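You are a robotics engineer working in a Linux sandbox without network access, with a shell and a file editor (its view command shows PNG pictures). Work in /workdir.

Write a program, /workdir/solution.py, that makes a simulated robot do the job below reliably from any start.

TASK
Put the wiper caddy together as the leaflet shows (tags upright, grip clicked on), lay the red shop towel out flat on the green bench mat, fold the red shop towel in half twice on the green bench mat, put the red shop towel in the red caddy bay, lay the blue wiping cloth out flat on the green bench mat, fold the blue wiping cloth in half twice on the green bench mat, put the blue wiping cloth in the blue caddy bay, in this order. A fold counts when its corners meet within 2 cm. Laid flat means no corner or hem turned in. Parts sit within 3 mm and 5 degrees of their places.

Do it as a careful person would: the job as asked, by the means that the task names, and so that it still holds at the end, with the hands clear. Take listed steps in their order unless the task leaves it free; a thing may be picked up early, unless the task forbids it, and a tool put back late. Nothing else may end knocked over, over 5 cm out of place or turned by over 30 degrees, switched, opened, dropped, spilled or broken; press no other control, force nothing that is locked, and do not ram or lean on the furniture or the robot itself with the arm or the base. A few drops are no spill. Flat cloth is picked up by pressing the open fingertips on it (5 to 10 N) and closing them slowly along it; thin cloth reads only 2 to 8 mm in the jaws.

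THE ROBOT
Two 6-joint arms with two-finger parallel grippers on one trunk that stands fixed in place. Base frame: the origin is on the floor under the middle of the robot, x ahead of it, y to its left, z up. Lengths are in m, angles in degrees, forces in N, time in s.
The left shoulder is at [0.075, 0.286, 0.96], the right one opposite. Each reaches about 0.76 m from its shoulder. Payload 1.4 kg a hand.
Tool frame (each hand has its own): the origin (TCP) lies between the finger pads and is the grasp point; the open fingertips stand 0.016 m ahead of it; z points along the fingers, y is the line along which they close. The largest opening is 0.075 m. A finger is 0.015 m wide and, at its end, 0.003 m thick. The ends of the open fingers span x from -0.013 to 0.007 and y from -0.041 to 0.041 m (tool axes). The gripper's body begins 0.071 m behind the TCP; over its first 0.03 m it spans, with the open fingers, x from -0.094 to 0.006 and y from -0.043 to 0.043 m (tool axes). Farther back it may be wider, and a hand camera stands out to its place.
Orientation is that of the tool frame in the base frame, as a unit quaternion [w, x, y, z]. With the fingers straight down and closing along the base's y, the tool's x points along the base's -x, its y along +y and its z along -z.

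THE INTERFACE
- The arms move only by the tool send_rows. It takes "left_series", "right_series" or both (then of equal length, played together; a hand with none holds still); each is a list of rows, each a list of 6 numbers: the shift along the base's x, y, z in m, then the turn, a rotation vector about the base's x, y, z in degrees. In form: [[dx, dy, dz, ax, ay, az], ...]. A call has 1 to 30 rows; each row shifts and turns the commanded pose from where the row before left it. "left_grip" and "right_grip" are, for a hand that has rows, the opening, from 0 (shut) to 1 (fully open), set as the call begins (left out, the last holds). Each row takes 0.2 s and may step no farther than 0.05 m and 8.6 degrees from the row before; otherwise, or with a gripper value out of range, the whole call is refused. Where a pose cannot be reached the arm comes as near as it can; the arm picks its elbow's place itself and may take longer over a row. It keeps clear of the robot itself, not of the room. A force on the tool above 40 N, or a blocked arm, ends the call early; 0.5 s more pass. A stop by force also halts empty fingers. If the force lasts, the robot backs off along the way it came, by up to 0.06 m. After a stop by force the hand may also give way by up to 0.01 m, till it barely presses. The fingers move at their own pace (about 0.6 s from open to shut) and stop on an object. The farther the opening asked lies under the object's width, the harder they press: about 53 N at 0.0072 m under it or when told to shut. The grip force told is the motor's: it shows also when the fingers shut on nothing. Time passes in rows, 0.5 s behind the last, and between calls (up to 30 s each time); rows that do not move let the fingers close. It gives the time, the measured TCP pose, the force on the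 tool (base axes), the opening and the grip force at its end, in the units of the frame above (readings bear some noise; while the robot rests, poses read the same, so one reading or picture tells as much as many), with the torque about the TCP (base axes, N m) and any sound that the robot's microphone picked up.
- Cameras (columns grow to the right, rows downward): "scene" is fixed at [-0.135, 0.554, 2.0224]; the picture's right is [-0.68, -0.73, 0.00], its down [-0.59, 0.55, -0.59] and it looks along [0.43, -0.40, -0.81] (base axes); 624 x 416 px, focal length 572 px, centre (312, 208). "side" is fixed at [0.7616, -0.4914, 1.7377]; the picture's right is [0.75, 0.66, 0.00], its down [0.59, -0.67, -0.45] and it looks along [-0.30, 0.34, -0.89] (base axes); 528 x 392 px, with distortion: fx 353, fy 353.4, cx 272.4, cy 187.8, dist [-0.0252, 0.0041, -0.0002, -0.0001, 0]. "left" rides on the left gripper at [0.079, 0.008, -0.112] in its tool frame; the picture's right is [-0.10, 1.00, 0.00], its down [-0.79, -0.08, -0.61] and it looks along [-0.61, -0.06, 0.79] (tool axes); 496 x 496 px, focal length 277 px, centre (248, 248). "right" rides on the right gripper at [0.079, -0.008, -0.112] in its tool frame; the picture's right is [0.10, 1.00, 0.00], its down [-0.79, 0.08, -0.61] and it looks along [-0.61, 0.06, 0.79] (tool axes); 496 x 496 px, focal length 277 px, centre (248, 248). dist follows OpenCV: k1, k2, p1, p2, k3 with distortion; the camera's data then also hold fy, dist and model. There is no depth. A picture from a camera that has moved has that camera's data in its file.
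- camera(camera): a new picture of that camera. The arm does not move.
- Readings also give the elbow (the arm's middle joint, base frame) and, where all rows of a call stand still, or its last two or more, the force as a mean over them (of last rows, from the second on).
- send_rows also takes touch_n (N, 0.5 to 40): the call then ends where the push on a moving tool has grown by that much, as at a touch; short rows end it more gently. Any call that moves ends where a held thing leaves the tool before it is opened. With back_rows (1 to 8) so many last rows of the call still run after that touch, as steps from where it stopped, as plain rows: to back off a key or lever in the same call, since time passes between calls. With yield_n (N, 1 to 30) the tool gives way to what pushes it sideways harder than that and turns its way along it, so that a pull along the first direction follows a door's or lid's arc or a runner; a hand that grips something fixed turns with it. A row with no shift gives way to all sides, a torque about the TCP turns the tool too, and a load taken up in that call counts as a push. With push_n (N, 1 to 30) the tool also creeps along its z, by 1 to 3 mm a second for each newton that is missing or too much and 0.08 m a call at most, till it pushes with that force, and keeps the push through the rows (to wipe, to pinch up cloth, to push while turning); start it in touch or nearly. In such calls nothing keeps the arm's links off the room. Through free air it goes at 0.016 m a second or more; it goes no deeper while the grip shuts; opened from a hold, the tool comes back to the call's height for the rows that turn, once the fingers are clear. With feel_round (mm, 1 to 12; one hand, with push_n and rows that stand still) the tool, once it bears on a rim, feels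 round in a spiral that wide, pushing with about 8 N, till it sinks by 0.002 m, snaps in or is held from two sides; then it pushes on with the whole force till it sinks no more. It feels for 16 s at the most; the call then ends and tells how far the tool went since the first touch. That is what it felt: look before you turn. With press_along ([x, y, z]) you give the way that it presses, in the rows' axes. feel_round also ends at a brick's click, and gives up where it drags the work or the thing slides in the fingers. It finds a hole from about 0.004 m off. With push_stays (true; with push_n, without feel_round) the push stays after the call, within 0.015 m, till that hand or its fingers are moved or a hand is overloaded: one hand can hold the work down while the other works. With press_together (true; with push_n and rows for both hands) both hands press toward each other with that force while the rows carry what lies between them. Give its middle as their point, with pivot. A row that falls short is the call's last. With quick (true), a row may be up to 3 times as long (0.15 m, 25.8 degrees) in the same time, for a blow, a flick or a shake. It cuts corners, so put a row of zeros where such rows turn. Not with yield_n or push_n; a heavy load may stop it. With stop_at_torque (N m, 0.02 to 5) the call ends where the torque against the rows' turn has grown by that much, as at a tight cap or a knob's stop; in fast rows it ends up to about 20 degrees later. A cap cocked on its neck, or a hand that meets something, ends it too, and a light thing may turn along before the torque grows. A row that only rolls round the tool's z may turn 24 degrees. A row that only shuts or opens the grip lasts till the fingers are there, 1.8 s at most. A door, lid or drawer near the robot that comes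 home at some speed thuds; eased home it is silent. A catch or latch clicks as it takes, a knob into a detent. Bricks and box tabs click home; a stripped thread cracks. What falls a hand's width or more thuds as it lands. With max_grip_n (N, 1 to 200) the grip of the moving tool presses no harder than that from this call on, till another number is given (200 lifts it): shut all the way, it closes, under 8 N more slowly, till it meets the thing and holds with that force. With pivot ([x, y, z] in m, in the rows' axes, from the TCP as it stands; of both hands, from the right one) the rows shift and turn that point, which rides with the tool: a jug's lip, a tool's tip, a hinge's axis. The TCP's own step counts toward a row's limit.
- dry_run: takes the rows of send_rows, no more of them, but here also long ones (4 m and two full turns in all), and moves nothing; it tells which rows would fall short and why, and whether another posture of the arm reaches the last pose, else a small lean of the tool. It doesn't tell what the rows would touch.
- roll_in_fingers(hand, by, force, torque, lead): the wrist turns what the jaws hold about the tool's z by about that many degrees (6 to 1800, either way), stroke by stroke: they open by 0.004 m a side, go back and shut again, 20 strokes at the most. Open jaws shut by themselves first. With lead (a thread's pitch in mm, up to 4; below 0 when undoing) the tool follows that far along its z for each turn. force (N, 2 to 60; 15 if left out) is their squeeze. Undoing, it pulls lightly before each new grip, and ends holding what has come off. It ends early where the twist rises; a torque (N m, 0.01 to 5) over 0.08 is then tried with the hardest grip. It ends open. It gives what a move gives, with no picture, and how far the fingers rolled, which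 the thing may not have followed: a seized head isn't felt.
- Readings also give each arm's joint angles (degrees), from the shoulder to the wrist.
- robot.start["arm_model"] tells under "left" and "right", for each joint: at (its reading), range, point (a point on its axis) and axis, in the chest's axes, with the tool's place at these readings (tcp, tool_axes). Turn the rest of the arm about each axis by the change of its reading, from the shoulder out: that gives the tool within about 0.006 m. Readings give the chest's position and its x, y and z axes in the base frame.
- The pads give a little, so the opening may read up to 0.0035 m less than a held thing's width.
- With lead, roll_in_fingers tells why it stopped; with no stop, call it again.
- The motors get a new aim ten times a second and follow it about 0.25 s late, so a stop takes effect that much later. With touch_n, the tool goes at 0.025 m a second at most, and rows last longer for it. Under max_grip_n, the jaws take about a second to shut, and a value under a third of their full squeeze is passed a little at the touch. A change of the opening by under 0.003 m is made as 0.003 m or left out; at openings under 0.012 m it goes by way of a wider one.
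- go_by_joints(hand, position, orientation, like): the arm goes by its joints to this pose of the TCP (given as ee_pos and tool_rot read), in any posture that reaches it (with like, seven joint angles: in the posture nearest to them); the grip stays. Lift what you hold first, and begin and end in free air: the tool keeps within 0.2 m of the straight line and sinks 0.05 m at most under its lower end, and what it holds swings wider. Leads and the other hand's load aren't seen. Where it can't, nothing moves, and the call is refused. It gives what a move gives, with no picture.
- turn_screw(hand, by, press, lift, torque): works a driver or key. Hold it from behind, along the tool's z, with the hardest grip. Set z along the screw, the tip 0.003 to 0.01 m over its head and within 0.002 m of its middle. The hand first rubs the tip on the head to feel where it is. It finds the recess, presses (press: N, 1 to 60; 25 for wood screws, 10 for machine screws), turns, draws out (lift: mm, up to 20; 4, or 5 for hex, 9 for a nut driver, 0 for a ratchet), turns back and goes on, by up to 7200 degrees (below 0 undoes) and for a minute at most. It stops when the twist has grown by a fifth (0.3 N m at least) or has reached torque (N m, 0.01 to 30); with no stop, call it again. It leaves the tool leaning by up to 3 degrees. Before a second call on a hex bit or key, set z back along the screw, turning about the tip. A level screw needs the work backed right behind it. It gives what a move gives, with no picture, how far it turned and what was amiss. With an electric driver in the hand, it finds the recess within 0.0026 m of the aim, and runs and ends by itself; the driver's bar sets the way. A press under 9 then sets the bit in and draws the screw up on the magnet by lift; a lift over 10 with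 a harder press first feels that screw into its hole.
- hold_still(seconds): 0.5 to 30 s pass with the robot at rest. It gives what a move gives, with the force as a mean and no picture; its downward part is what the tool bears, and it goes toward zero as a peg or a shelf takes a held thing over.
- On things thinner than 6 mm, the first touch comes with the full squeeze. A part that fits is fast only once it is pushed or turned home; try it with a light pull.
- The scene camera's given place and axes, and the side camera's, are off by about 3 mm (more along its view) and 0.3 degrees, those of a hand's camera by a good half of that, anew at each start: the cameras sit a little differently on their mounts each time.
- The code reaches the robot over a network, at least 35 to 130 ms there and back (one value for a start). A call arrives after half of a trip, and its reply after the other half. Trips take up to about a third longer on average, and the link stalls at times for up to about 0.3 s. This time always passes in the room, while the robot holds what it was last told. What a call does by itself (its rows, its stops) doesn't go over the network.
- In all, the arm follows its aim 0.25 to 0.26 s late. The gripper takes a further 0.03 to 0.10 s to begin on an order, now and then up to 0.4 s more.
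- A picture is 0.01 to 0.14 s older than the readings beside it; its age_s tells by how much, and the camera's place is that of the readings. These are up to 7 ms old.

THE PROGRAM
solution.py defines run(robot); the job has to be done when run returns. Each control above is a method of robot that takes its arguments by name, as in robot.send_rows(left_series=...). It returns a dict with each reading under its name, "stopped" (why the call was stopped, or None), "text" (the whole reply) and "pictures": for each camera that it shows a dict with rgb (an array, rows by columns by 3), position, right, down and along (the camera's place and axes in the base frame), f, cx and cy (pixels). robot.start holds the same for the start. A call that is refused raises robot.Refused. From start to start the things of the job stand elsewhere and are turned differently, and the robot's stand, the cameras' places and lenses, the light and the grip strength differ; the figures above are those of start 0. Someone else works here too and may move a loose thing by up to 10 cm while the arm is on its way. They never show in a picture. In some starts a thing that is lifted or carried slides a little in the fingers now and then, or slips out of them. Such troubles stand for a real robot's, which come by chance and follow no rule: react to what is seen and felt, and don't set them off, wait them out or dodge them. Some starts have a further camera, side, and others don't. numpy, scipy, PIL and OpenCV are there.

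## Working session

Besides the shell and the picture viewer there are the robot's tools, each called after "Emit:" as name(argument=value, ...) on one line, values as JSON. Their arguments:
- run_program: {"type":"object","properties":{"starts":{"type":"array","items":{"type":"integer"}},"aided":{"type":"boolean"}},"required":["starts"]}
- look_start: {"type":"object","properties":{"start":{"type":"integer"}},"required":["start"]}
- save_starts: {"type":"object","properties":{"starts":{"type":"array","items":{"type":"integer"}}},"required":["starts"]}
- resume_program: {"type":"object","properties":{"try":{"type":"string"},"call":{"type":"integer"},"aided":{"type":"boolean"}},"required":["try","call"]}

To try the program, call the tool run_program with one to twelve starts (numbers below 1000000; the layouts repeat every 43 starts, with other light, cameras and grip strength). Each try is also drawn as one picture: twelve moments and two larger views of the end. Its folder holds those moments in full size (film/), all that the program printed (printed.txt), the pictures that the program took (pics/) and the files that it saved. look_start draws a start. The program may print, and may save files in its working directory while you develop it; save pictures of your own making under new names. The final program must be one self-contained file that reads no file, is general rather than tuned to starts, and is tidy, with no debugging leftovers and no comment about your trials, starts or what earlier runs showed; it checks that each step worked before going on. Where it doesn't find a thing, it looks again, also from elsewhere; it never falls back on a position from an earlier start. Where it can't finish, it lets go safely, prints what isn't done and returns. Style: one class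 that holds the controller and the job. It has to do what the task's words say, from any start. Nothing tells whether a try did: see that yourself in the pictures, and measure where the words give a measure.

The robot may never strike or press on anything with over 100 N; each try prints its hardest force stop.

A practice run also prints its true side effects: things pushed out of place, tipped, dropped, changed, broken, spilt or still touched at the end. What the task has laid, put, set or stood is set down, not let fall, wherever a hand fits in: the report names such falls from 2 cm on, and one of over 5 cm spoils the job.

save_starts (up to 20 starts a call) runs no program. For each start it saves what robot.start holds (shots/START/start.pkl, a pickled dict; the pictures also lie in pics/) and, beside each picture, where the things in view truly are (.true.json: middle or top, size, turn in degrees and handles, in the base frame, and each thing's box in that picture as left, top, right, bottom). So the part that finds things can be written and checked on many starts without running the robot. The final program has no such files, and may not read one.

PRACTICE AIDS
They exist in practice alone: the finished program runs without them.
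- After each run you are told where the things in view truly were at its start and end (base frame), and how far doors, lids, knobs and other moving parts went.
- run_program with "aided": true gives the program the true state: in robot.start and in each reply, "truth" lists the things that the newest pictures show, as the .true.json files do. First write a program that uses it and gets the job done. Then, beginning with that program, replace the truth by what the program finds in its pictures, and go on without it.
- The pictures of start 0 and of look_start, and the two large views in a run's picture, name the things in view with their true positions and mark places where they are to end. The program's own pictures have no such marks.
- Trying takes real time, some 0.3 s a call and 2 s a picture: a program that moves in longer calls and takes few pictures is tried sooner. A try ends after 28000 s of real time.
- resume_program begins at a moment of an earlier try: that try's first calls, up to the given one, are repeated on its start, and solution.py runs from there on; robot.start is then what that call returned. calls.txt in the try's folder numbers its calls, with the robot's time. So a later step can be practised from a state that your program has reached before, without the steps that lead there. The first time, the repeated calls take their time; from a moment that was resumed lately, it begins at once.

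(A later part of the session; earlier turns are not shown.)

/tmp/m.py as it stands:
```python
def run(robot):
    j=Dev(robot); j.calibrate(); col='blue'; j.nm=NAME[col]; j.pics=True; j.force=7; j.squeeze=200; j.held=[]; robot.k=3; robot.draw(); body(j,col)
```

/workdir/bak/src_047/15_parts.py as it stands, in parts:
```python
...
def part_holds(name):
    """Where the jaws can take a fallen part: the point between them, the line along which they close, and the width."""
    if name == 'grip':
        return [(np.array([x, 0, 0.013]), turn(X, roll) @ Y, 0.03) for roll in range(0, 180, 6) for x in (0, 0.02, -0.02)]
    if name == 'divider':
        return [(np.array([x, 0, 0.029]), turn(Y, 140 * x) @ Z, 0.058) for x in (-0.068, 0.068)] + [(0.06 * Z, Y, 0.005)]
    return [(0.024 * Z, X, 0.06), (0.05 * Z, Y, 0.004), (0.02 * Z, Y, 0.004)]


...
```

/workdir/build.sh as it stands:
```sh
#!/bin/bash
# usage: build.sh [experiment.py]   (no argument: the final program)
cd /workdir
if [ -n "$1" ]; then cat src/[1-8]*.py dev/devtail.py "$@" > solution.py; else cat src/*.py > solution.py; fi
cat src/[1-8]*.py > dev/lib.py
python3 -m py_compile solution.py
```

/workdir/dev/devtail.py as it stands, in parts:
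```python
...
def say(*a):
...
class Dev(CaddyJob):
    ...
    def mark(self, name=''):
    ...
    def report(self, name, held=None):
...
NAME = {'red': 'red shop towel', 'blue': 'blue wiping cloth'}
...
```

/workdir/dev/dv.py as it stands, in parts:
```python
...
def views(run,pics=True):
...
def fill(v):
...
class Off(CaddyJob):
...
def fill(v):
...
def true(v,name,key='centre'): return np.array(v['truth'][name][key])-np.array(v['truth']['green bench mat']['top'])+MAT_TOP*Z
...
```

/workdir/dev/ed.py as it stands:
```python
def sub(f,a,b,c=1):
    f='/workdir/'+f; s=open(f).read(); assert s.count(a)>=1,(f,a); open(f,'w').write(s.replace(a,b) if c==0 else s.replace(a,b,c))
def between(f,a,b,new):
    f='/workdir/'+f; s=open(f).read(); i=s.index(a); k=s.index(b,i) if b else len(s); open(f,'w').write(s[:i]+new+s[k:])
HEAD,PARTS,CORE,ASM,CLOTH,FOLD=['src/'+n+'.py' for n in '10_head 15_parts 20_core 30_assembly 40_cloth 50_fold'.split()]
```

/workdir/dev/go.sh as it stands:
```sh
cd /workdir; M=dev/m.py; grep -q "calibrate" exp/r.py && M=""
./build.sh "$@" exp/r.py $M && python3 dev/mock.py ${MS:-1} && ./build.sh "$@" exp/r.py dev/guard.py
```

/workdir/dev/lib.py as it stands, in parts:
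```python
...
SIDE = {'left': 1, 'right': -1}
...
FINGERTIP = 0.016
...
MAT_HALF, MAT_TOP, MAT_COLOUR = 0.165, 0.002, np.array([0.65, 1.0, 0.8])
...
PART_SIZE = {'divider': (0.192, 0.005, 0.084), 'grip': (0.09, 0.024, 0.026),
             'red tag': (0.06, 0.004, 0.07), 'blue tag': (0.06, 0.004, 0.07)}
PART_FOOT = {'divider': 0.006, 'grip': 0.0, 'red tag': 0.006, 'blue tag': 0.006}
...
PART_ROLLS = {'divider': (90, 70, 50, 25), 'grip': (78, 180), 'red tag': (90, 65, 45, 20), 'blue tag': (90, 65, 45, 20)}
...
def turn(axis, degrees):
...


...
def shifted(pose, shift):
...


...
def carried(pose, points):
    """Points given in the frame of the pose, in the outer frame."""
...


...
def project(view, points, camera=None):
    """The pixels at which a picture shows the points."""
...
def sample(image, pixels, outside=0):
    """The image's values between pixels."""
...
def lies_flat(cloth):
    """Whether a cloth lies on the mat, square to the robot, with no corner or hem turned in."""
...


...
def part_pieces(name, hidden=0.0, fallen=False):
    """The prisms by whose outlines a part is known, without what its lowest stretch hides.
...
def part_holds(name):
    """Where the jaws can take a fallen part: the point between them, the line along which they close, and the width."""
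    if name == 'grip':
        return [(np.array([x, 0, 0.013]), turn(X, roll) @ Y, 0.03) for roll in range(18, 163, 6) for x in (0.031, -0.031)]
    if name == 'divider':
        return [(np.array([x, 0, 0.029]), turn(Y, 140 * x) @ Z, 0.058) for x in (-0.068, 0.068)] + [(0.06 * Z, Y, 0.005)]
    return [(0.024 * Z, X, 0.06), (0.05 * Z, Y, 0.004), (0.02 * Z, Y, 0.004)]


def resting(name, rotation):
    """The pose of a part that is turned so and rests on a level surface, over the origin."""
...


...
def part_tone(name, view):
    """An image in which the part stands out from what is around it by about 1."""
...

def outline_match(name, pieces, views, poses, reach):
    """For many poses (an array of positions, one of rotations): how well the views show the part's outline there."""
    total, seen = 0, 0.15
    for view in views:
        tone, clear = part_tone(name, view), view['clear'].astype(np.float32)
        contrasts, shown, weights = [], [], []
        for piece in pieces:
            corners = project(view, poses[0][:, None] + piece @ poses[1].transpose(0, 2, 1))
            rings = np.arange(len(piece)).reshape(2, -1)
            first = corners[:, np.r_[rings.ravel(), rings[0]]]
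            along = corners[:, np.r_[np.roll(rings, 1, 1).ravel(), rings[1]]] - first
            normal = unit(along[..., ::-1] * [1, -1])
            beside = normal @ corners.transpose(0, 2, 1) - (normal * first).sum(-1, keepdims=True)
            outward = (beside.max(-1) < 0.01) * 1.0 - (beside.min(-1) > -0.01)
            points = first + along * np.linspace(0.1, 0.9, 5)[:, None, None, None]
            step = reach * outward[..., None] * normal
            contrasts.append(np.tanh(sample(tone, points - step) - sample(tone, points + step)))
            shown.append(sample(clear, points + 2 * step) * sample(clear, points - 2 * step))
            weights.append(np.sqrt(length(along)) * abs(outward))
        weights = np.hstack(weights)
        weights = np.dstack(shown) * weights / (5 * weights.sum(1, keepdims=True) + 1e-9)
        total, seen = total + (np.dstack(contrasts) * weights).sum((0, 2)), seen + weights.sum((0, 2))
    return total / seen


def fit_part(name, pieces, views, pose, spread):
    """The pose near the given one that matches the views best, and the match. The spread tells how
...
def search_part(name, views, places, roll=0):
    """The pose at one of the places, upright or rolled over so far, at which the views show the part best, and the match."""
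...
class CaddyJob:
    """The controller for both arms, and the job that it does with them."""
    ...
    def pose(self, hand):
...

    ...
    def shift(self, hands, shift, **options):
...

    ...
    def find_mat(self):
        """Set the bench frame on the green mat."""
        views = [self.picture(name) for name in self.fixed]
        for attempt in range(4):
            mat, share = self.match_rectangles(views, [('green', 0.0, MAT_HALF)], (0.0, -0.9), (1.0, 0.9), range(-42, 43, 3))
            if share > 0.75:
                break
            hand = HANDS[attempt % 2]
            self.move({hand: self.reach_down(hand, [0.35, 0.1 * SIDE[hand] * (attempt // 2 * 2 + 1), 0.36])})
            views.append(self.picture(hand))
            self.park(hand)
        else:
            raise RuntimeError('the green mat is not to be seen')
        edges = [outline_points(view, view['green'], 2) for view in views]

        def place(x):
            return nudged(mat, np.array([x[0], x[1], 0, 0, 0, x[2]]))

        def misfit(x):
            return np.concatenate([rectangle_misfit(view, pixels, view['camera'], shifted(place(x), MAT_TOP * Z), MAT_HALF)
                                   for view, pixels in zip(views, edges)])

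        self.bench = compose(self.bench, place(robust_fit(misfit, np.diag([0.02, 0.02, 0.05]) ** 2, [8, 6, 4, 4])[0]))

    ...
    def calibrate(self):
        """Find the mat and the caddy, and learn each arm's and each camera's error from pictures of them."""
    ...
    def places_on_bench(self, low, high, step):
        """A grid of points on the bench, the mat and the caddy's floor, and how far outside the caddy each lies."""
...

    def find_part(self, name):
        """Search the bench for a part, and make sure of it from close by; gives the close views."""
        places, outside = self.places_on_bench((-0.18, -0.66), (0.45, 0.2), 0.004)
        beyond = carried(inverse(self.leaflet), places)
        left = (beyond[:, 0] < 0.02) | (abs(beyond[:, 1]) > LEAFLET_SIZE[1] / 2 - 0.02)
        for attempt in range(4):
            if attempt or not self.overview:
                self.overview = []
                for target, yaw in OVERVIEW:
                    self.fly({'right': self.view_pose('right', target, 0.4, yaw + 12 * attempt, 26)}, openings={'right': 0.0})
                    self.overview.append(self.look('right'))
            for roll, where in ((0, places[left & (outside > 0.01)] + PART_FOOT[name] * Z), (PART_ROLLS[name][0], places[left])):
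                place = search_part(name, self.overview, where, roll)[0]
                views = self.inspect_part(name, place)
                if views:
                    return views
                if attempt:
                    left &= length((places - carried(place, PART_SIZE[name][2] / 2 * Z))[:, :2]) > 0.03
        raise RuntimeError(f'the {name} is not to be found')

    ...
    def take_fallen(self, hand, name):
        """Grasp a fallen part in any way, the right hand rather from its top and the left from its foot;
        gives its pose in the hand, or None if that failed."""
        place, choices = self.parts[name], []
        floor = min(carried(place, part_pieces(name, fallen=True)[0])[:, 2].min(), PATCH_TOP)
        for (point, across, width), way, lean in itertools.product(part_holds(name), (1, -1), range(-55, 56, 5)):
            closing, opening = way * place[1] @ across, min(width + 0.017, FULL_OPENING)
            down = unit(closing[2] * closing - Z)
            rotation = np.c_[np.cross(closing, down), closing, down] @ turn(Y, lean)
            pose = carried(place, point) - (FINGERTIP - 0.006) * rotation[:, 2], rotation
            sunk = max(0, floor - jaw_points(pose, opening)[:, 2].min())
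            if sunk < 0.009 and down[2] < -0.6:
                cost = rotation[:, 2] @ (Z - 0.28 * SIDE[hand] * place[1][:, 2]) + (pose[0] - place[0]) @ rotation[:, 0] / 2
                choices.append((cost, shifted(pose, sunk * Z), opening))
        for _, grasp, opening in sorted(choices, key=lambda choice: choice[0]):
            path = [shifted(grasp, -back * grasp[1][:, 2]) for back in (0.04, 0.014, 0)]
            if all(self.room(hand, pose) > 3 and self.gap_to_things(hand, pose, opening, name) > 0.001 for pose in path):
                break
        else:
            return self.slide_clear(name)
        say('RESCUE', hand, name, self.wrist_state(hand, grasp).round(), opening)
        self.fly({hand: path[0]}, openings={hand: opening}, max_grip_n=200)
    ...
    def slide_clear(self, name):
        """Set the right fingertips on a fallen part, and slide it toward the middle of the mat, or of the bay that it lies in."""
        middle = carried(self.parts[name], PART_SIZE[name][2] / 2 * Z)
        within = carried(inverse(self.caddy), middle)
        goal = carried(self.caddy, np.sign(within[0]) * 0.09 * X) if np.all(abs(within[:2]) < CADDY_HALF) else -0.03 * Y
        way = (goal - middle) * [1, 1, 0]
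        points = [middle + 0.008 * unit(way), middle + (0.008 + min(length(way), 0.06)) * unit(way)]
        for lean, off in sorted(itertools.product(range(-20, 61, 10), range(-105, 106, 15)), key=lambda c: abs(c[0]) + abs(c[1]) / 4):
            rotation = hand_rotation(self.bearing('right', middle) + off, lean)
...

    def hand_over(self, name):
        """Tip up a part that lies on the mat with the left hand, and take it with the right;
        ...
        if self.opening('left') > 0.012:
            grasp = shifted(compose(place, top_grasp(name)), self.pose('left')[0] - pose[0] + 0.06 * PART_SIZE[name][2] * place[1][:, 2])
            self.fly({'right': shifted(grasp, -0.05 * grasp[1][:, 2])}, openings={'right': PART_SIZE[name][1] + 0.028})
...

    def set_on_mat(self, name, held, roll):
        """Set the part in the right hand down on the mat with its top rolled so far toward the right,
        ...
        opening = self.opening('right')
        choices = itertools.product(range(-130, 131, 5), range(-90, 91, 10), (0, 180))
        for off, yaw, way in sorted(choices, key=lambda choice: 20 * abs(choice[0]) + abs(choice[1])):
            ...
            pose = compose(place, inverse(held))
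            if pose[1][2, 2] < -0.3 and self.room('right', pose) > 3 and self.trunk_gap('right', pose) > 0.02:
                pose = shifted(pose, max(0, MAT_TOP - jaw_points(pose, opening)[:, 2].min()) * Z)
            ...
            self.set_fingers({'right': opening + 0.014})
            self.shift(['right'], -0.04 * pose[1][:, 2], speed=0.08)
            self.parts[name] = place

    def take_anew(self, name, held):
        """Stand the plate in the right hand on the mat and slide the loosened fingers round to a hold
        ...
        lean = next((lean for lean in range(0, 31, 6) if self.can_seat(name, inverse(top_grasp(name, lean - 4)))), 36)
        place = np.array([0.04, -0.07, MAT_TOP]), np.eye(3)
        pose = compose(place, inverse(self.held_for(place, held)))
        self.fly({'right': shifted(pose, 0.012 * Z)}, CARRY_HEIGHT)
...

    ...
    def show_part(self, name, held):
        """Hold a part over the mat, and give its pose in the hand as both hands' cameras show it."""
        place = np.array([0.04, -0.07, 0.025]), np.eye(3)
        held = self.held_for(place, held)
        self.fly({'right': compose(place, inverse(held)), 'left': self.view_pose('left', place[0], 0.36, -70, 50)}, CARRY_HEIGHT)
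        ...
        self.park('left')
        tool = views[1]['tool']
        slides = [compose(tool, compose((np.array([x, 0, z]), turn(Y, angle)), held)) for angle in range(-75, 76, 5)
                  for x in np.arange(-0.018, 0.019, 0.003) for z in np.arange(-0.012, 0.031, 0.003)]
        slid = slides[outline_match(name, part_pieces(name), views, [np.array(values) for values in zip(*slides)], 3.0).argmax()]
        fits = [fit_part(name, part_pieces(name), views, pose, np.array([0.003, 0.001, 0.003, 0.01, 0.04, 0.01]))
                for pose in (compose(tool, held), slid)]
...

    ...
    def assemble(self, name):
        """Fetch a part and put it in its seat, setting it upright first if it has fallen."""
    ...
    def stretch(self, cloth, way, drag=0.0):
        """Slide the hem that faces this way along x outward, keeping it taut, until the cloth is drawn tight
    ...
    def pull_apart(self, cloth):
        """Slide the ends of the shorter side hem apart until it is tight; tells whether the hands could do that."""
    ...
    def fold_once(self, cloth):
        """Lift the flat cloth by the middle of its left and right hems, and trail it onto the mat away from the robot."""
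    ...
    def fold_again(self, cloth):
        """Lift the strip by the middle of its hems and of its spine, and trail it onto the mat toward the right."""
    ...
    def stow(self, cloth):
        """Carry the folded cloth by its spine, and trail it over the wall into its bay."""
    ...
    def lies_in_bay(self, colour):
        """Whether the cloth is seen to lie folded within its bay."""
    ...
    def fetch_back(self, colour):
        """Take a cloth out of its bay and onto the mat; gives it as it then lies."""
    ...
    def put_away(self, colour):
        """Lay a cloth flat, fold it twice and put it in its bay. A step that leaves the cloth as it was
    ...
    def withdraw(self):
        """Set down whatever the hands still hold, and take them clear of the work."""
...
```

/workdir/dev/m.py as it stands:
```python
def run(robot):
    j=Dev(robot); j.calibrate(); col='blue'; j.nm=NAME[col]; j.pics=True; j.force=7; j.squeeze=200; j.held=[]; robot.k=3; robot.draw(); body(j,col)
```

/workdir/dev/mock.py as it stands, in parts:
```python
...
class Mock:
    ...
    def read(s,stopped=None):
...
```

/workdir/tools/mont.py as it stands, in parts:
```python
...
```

View /workdir/v/a.png

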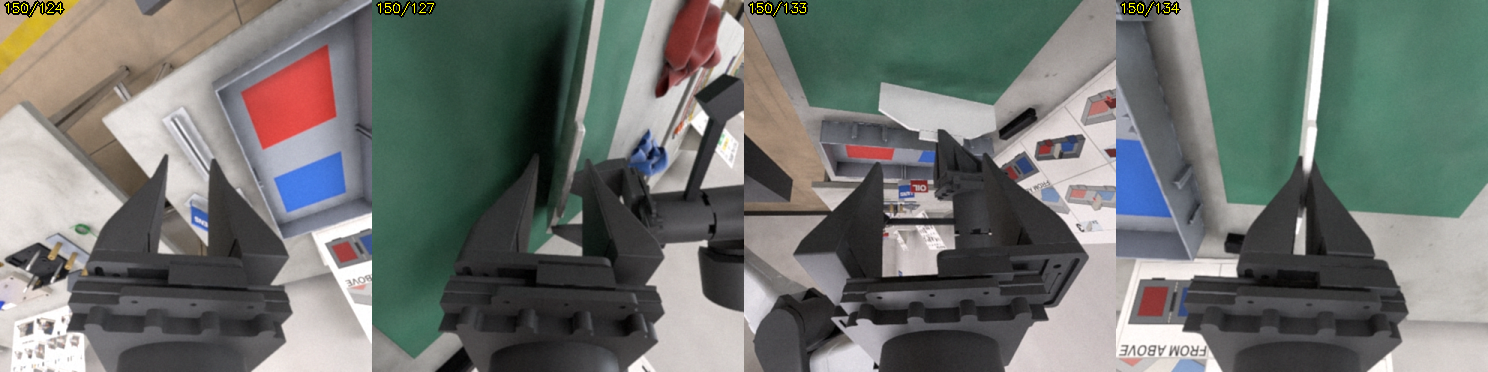

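```bash
cd /workdir; cat > /tmp/e.py <<'E'
from ed import *
sub(PARTS,"for roll in range(18, 163, 6) for x","for roll in range(0, 180, 6) for x")
sub(PARTS,"[(np.array([x, 0, 0.029]), turn(Y, 140 * x) @ Z, 0.058) for x in (-0.068, 0.068)]","[(np.array([x, 0, 0.031]), Z, 0.062) for x in (-0.07, 0.07)]")
sub(ASM,"self.places_on_bench((-0.18, -0.66), (0.45, 0.2), 0.004)","self.places_on_bench((-0.18, -0.59), (0.45, 0.2), 0.004)")
sub(ASM,"- (FINGERTIP - 0.006) * rotation[:, 2], rotation","- (FINGERTIP - 0.005 - PART_SIZE[name][1] / 4) * rotation[:, 2], rotation")
sub(ASM,"""                cost = rotation[:, 2] @ (Z - 0.28 * SIDE[hand] * place[1][:, 2]) + (pose[0] - place[0]) @ rotation[:, 0] / 2
""","""                cost = (rotation[2, 2] + place[1][:, 2] @ rotation @ [0, 0.01, -0.28 * SIDE[hand]]
                        + (pose[0] - place[0]) @ rotation[:, 0] / 2)
""")
sub(ASM,"range(-130, 131, 5), range(-90, 91, 10), (0, 180))","range(-130, 131, 5), range(-180, 180, 10), (0, 180))")
sub(ASM,"if pose[1][2, 2] < -0.3 and","if pose[1][2, 2] < -0.36 and")
sub(ASM,"""            self.shift(['right'], -0.04 * pose[1][:, 2], speed=0.08)
            self.parts[name] = place""","""            self.shift(['right'], -0.04 * pose[1][:, 2] * [1, 1, pose[1][2, 2] < -0.6], speed=0.08)
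            self.parts[name] = place""")
sub(ASM,"        way = (goal - middle) * [1, 1, 0]\n","        way = turn(Z, self.random.uniform(-45, 45)) @ (goal - middle) * [1, 1, 0]\n")
sub(ASM,"        place = np.array([0.04, -0.07, MAT_TOP]), np.eye(3)\n","        place = self.handy_place(MAT_TOP)\n")
sub(ASM,"        place = np.array([0.04, -0.07, 0.025]), np.eye(3)\n","        place = self.handy_place(0.04)\n")
sub(ASM,"    def take_anew(","""    def handy_place(self, height):
        \"\"\"An upright pose over the mat that the right hand reaches with ease.\"\"\"
        return np.array([0.41 - self.bench[0][0], -0.08, height]), np.eye(3)

    def take_anew(""")
sub(ASM,"        tool = views[1]['tool']\n","        tool, pieces = views[1]['tool'], part_pieces(name, fallen=True)\n")
sub(ASM,"outline_match(name, part_pieces(name), views,","outline_match(name, pieces, views,")
sub(ASM,"fit_part(name, part_pieces(name), views, pose, np.array([0.003, 0.001","fit_part(name, pieces, views, pose, np.array([0.003, 0.001")
sub(ASM,"self.pose('left')[0] - pose[0] + 0.06 * PART_SIZE[name][2] * place[1][:, 2])","self.pose('left')[0] - pose[0] + 0.005 * (name != 'divider') * place[1][:, 2])")
E
cd dev; PYTHONPATH=. python3 /tmp/e.py; cat ../src/[1-8]*.py > lib.py; cat > t41.py <<'E'
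from dv import *
import lib,re
lib.say=lambda *a:None
for run in ('047_start150','047_start147','047_start141','047_start144','048_start150','048_start141'):
    V=views(run,False); L=open('/workdir/runs/%s/dev.txt'%run).read().split('\n')
    i=next(i for i,l in enumerate(L) if l.startswith('DROP div'))
    ns=[int(x.split()[0]) for x in L[i:] if ' look ' in x][:5]
    vs=[fill(V[n]) for n in ns]; j=Off(vs[0]); t=true(vs[0],'divider')
    places=j.places_on_bench((-0.18, -0.59), (0.25, 0.2), 0.004)[0]
    q,m=search_part('divider',vs,places,90); print(run,t,carried(q,0.042*Z),m)
    print([(round(float(sample(part_tone('divider',v),project(v,t[None]))[0]),1),round(float(sample(cv2.morphologyEx(part_tone('divider',v), cv2.MORPH_TOPHAT, np.ones((161,161),np.uint8)),project(v,t[None]))[0]),1),float(sample(v['clear'],project(v,t[None]))[0])) for v in vs])
E
python3 t41.py
```

```text
047_start150 [-0.003  0.013  0.004] [-0.0027  0.0143  0.0045] 0.820973501526516
[(27.7, 4.8, 1.0), (0.0, 0.0, 0.0), (0.0, 0.0, 0.0), (0.0, 0.0, 0.0), (0.0, 0.0, 0.0)]
047_start147 [ 0.097 -0.038  0.004] [ 0.0991 -0.0357  0.0044] 0.780722216432902
[(27.7, 5.1, 1.0), (27.8, 5.2, 1.0), (0.0, 0.0, 0.0), (0.0, 0.0, 0.0), (0.0, 0.0, 0.0)]
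047_start141 [ 0.11  -0.097  0.019] [ 0.1132 -0.094   0.0059] 0.46080247194639146
[(28.0, 5.0, 1.0), (27.5, 5.6, 1.0), (0.0, 0.0, 0.0), (0.0, 0.0, 0.0), (0.0, 0.0, 0.0)]
047_start144 [ 0.184 -0.125  0.02 ] [ 0.1903 -0.1222  0.0036] 0.4983002425336808
[(28.0, 7.3, 1.0), (28.2, 5.9, 1.0), (27.0, 6.4, 1.0), (0.0, 0.0, 0.0), (0.0, 0.0, 0.0)]
048_start150 [-0.025 -0.021  0.004] [-0.0246 -0.0208  0.0043] 0.8367377688287521
[(27.8, 4.7, 1.0), (0.0, 0.0, 0.0), (0.0, 0.0, 0.0), (0.0, 0.0, 0.0), (0.0, 0.0, 0.0)]
048_start141 [ 0.108 -0.061  0.004] [ 0.111  -0.0577  0.0035] 0.8406923301962748
[(28.0, 5.2, 1.0), (27.6, 4.8, 1.0), (0.0, 0.0, 0.0), (0.0, 0.0, 0.0), (0.0, 0.0, 0.0)]
```

```bash
cd /workdir; cat > /tmp/e.py <<'E'
from ed import *
sub(ASM,"""        for attempt in range(4):
            if attempt or not self.overview:""","""        in_the_open = (beyond[:, 0] < -0.01) | (beyond[:, 1] < -0.35)
        for attempt in range(4):
            if attempt or not self.overview:""")
sub(ASM,"""            for roll, where in ((0, places[left & (outside > 0.01)] + PART_FOOT[name] * Z), (PART_ROLLS[name][0], places[left])):
""","""            for roll, where in ((0, places[left & (outside > 0.01)] + PART_FOOT[name] * Z),
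                                (PART_ROLLS[name][0], places[left & in_the_open])):
""")
E
cd dev; PYTHONPATH=. python3 /tmp/e.py; cd ..; cp exp/r.py exp/drop048.py; cat dev/guard.py dev/mock.py | head -70; cat dev/acts.py dev/f2.py
```

```text
_run = run
def run(robot):
    try: _run(robot)
    except Exception:
        say('CRASH', traceback.format_exc())
        if 'mock' in os.getcwd(): raise
"""kinematic mock: python3 dev/mock.py [start]"""
import sys,os,pickle,shutil,numpy as np,cv2,time
sys.path.insert(0,'/workdir'); import solution as S
from scipy.spatial.transform import Rotation as Ro
class Refused(Exception): pass
class Mock:
    Refused=Refused
    def __init__(s):
        s.st=pickle.load(open('/workdir/shots/0/start.pkl','rb')); s.t=0; s.P={}; s.op={h:0.075 for h in S.HANDS}
        for h in S.HANDS:
            w,x,y,z=s.st[h+'_tool_rot']; s.P[h]=(np.array(s.st[h+'_ee_pos']),Ro.from_quat([x,y,z,w]).as_matrix())
        s.mount={h:S.compose(S.inverse(s.P[h]),S.CaddyJob.given_camera(s.st['pictures'][h])) for h in S.HANDS}
        s.rng=np.random.default_rng(0); s.k=0; s.draw(); s.start=dict(s.read(),pictures={c:s.pic(c) for c in s.st['pictures']})
    def draw(s):
        s.map=np.full((1600,1200,3),170,np.uint8)
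        def poly(p,c): cv2.fillPoly(s.map,[((np.array(p)+[0.425,0.8])*1000).astype(np.int32)],c)
        sq=np.array([[1,1],[-1,1],[-1,-1],[1,-1]])
        poly(sq*0.165,(50,120,90)); poly(sq*S.PATCH_HALF+[0.04-0.097,-0.305],(190,50,50)); poly(sq*S.PATCH_HALF+[0.04+0.097,-0.305],(60,100,200))
        c=(170,60,60) if int(sys.argv[1] if len(sys.argv)>1 else 0)%2==0 else (60,100,190)
        if s.k==0: poly(sq*0.07+s.rng.normal(0,0.02,(4,2))+[-0.06,0.33],c)
        else: poly(sq*0.13@S.turn(S.Z,s.rng.normal(0,20)/s.k**2)[:2,:2]+s.rng.normal(0,0.03,(4,2))/s.k**3,c)
    def pic(s,c):
        p=dict(s.st['pictures'][c]); cam=S.compose(s.P[c],s.mount[c]) if c in S.HANDS else S.CaddyJob.given_camera(p)
        p['position']=cam[0]; p['right'],p['down'],p['along']=cam[1].T; H,W=p['rgb'].shape[:2]
        v={'camera':cam,'focus':np.array([p['f']]*2),'centre':np.array([p['cx'],p['cy']])-0.5,'lens':np.array(p.get('dist',[0,0])[:2],float)}
        g=S.on_plane(v,np.dstack(np.meshgrid(np.arange(W),np.arange(H))),0.743)
        p['rgb']=cv2.GaussianBlur(cv2.remap(s.map,((g[...,:2]+[0,0.8])*1000).astype(np.float32),None,1,borderValue=(150,150,150)),(0,0),0.7); return p
    def truth(s):
        return [dict(name=n,centre=[0.4,0,0.75],top=[0.425,0,0.742],own_corners=[[0.4,0,0.75]]*4,lies_open=0.5,yaw=0,tilt=0) for n in ('green bench mat','red shop towel','blue wiping cloth','divider','red tag','blue tag','carry grip')]
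    def read(s,stopped=None):
        r={'time':s.t,'stopped':stopped,'text':'time','pictures':{},'truth':s.truth()}
        for h in S.HANDS:
            x,y,z,w=Ro.from_matrix(s.P[h][1]).as_quat(); r.update({h+'_ee_pos':s.P[h][0].tolist(),h+'_tool_rot':[w,x,y,z],h+'_opening':max(0.0015,s.op[h]),h+'_grip_force':50,h+'_ft_force':[0,0,0],h+'_moment':[0,0,0]})
        return r
    def camera(s,camera): return {'pictures':{camera:s.pic(camera)},'truth':s.truth()}
    def hold_still(s,seconds): s.t+=seconds; return s.read()
    def send_rows(s,**k):
        laid=False
        for h in S.HANDS:
            rows=k.get(h+'_series',[]); assert len(rows)<=30
            if h+'_grip' in k:
                assert rows; laid|=s.op[h]==0 and k[h+'_grip']>0 and s.P[h][0][2]<0.78; s.op[h]=k[h+'_grip']*0.075
            for r in rows:
                f=3 if k.get('quick') else 1
                assert S.length(r[:3])<=0.05*f and S.length(r[3:])<=8.6*f
                s.P[h]=S.nudged(s.P[h],np.r_[r[:3],np.radians(r[3:])])
            if rows: n=len(rows)
        if laid: s.k+=1; s.draw()
        s.t+=0.6+0.2*n; return s.read()
d='/tmp/mock/x_start%s'%(sys.argv[1] if len(sys.argv)>1 else 0); shutil.rmtree(d,True); os.makedirs(d); os.chdir(d)
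t=time.time(); m=Mock(); S.run(m); print('ok sim %.0f real %.0f'%(m.t,time.time()-t))
"""acts.py run : one line per start with actions and results"""
import sys,glob,re
for d in sorted(glob.glob('/workdir/runs/%s_start*'%sys.argv[1]),key=lambda d:int(d.split('start')[1])):
    o=[]
    for l in open(d+'/dev.txt'):
        w=l.split()
        if l.startswith('TOP') and len(w)>4: o.append('%s/%s'%(w[1],w[4].lstrip('0')))
        elif l.startswith('ACT'): o.append('['+' '.join(w[1:]).replace('0.0','').replace('1.0','').replace('stretch','S').replace('lay ','L')+']')
        elif w and w[0] in ('CRASH','ASTRAY'): o.append(w[0])
        elif 'STOP' in l: o.append('!'+w[1])
    print(d.split('start')[1]+':',''.join(o))
import sys,glob,re,numpy as np
for d in sorted(glob.glob('/workdir/runs/%s_start*'%sys.argv[1]),key=lambda d:int(d.split('start')[1])):
    o=[];on=False
    for l in open(d+'/dev.txt'):
        w=l.split()
        if l.startswith('VAR'): var=l[4:-1]
        if l.startswith('ACT'): on='fold' in l or 'stow' in l; o+=['\n  '+w[1]]*on
        elif not on: continue
        elif l.startswith('PINCH probe'): o.append('%s:%s'%(w[2],w[3]))
        elif l.startswith('TOP') and float(w[3])<0.045: o.append(l[l.index('[['):l.index(' t=')].replace(' ',''))
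        elif l.startswith('PINCHH'): o.append('H%.1f/%d'%(float(w[1])*1000,l.split('[')[1].count('1')))
        elif l.startswith('PINCHS'): o.append('S%.1f'%(float(w[1])*1000))
        elif l.startswith('HANG') and w[1] in sys.argv[2].split(','): o.append(w[1]+l[l.index('[['):l.index(']]')].replace(' ','').replace('],[',' ').replace('[[','(')+')')
    if o: print(d.split('start')[1],var,' '.join(o))
```

```bash
cd /workdir; cat > exp/r.py <<'E'
class Late(BaseException): pass
def run(robot):
    j=Dev(robot); j.calibrate(); j.mark('cal'); mock='mock' in os.getcwd()
    s=int(os.getcwd().split('start')[-1]); j.random=np.random.default_rng(s)
    j.taut=(0.0,0.006)[s%2]; say('VAR',j.taut)
    survey=j.survey
    def timed(c):
        r=survey(c)
        if j.reading['time']>1200 and not j.pics and not (r and lies_flat(r)) or j.reading['time']>1380: raise Late
        return r
    Dev.survey=lambda self,c: timed(c)
    for n in PART_SIZE:
        try: j.assemble(n); say('DONE',n,j.reading['time']); j.report(n)
        except RuntimeError as e:
            say('ERR',e); j.mark('err'); j.withdraw(); break
    j.mark('assembled')
    try:
        for col in ('red','blue')[mock:]:
            j.nm=NAME[col]; say('ACT',col); j.put_away(col); say('DONE',col,j.reading['time'])
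    except (Late,RuntimeError) as e:
        say('END',repr(e))
    if mock:
        cloth=survey(col); j.stretch(cloth,1); j.pull_apart(cloth); j.fold_once(cloth); j.fold_again(cloth); j.stow(cloth); j.lies_in_bay(col); Dev.survey=lambda self,c: survey(c); j.fetch_back(col)
        for n in ('grip','divider'):
            P=shifted(resting(n,turn(Z,130)@turn(X,PART_ROLLS[n][0])),np.array([0.1,-0.05,0.002])); j.parts[n]=P; j.slide_clear(n)
            h=j.take_fallen('right',n); j.reading['right_opening']=0.03; j.set_on_mat(n,h,PART_ROLLS[n][0])
            o=CaddyJob.opening; Dev.opening=lambda self,h: 0.06 if h=='left' else PART_SIZE[n][1]
            h=j.hand_over(n); n=='grip' or j.take_anew(n,h); Dev.opening=o; j.parts={}
    j.withdraw()
E
bash dev/go.sh 2>&1 | tail -5
```

```text
ok sim 1217 real 339
```

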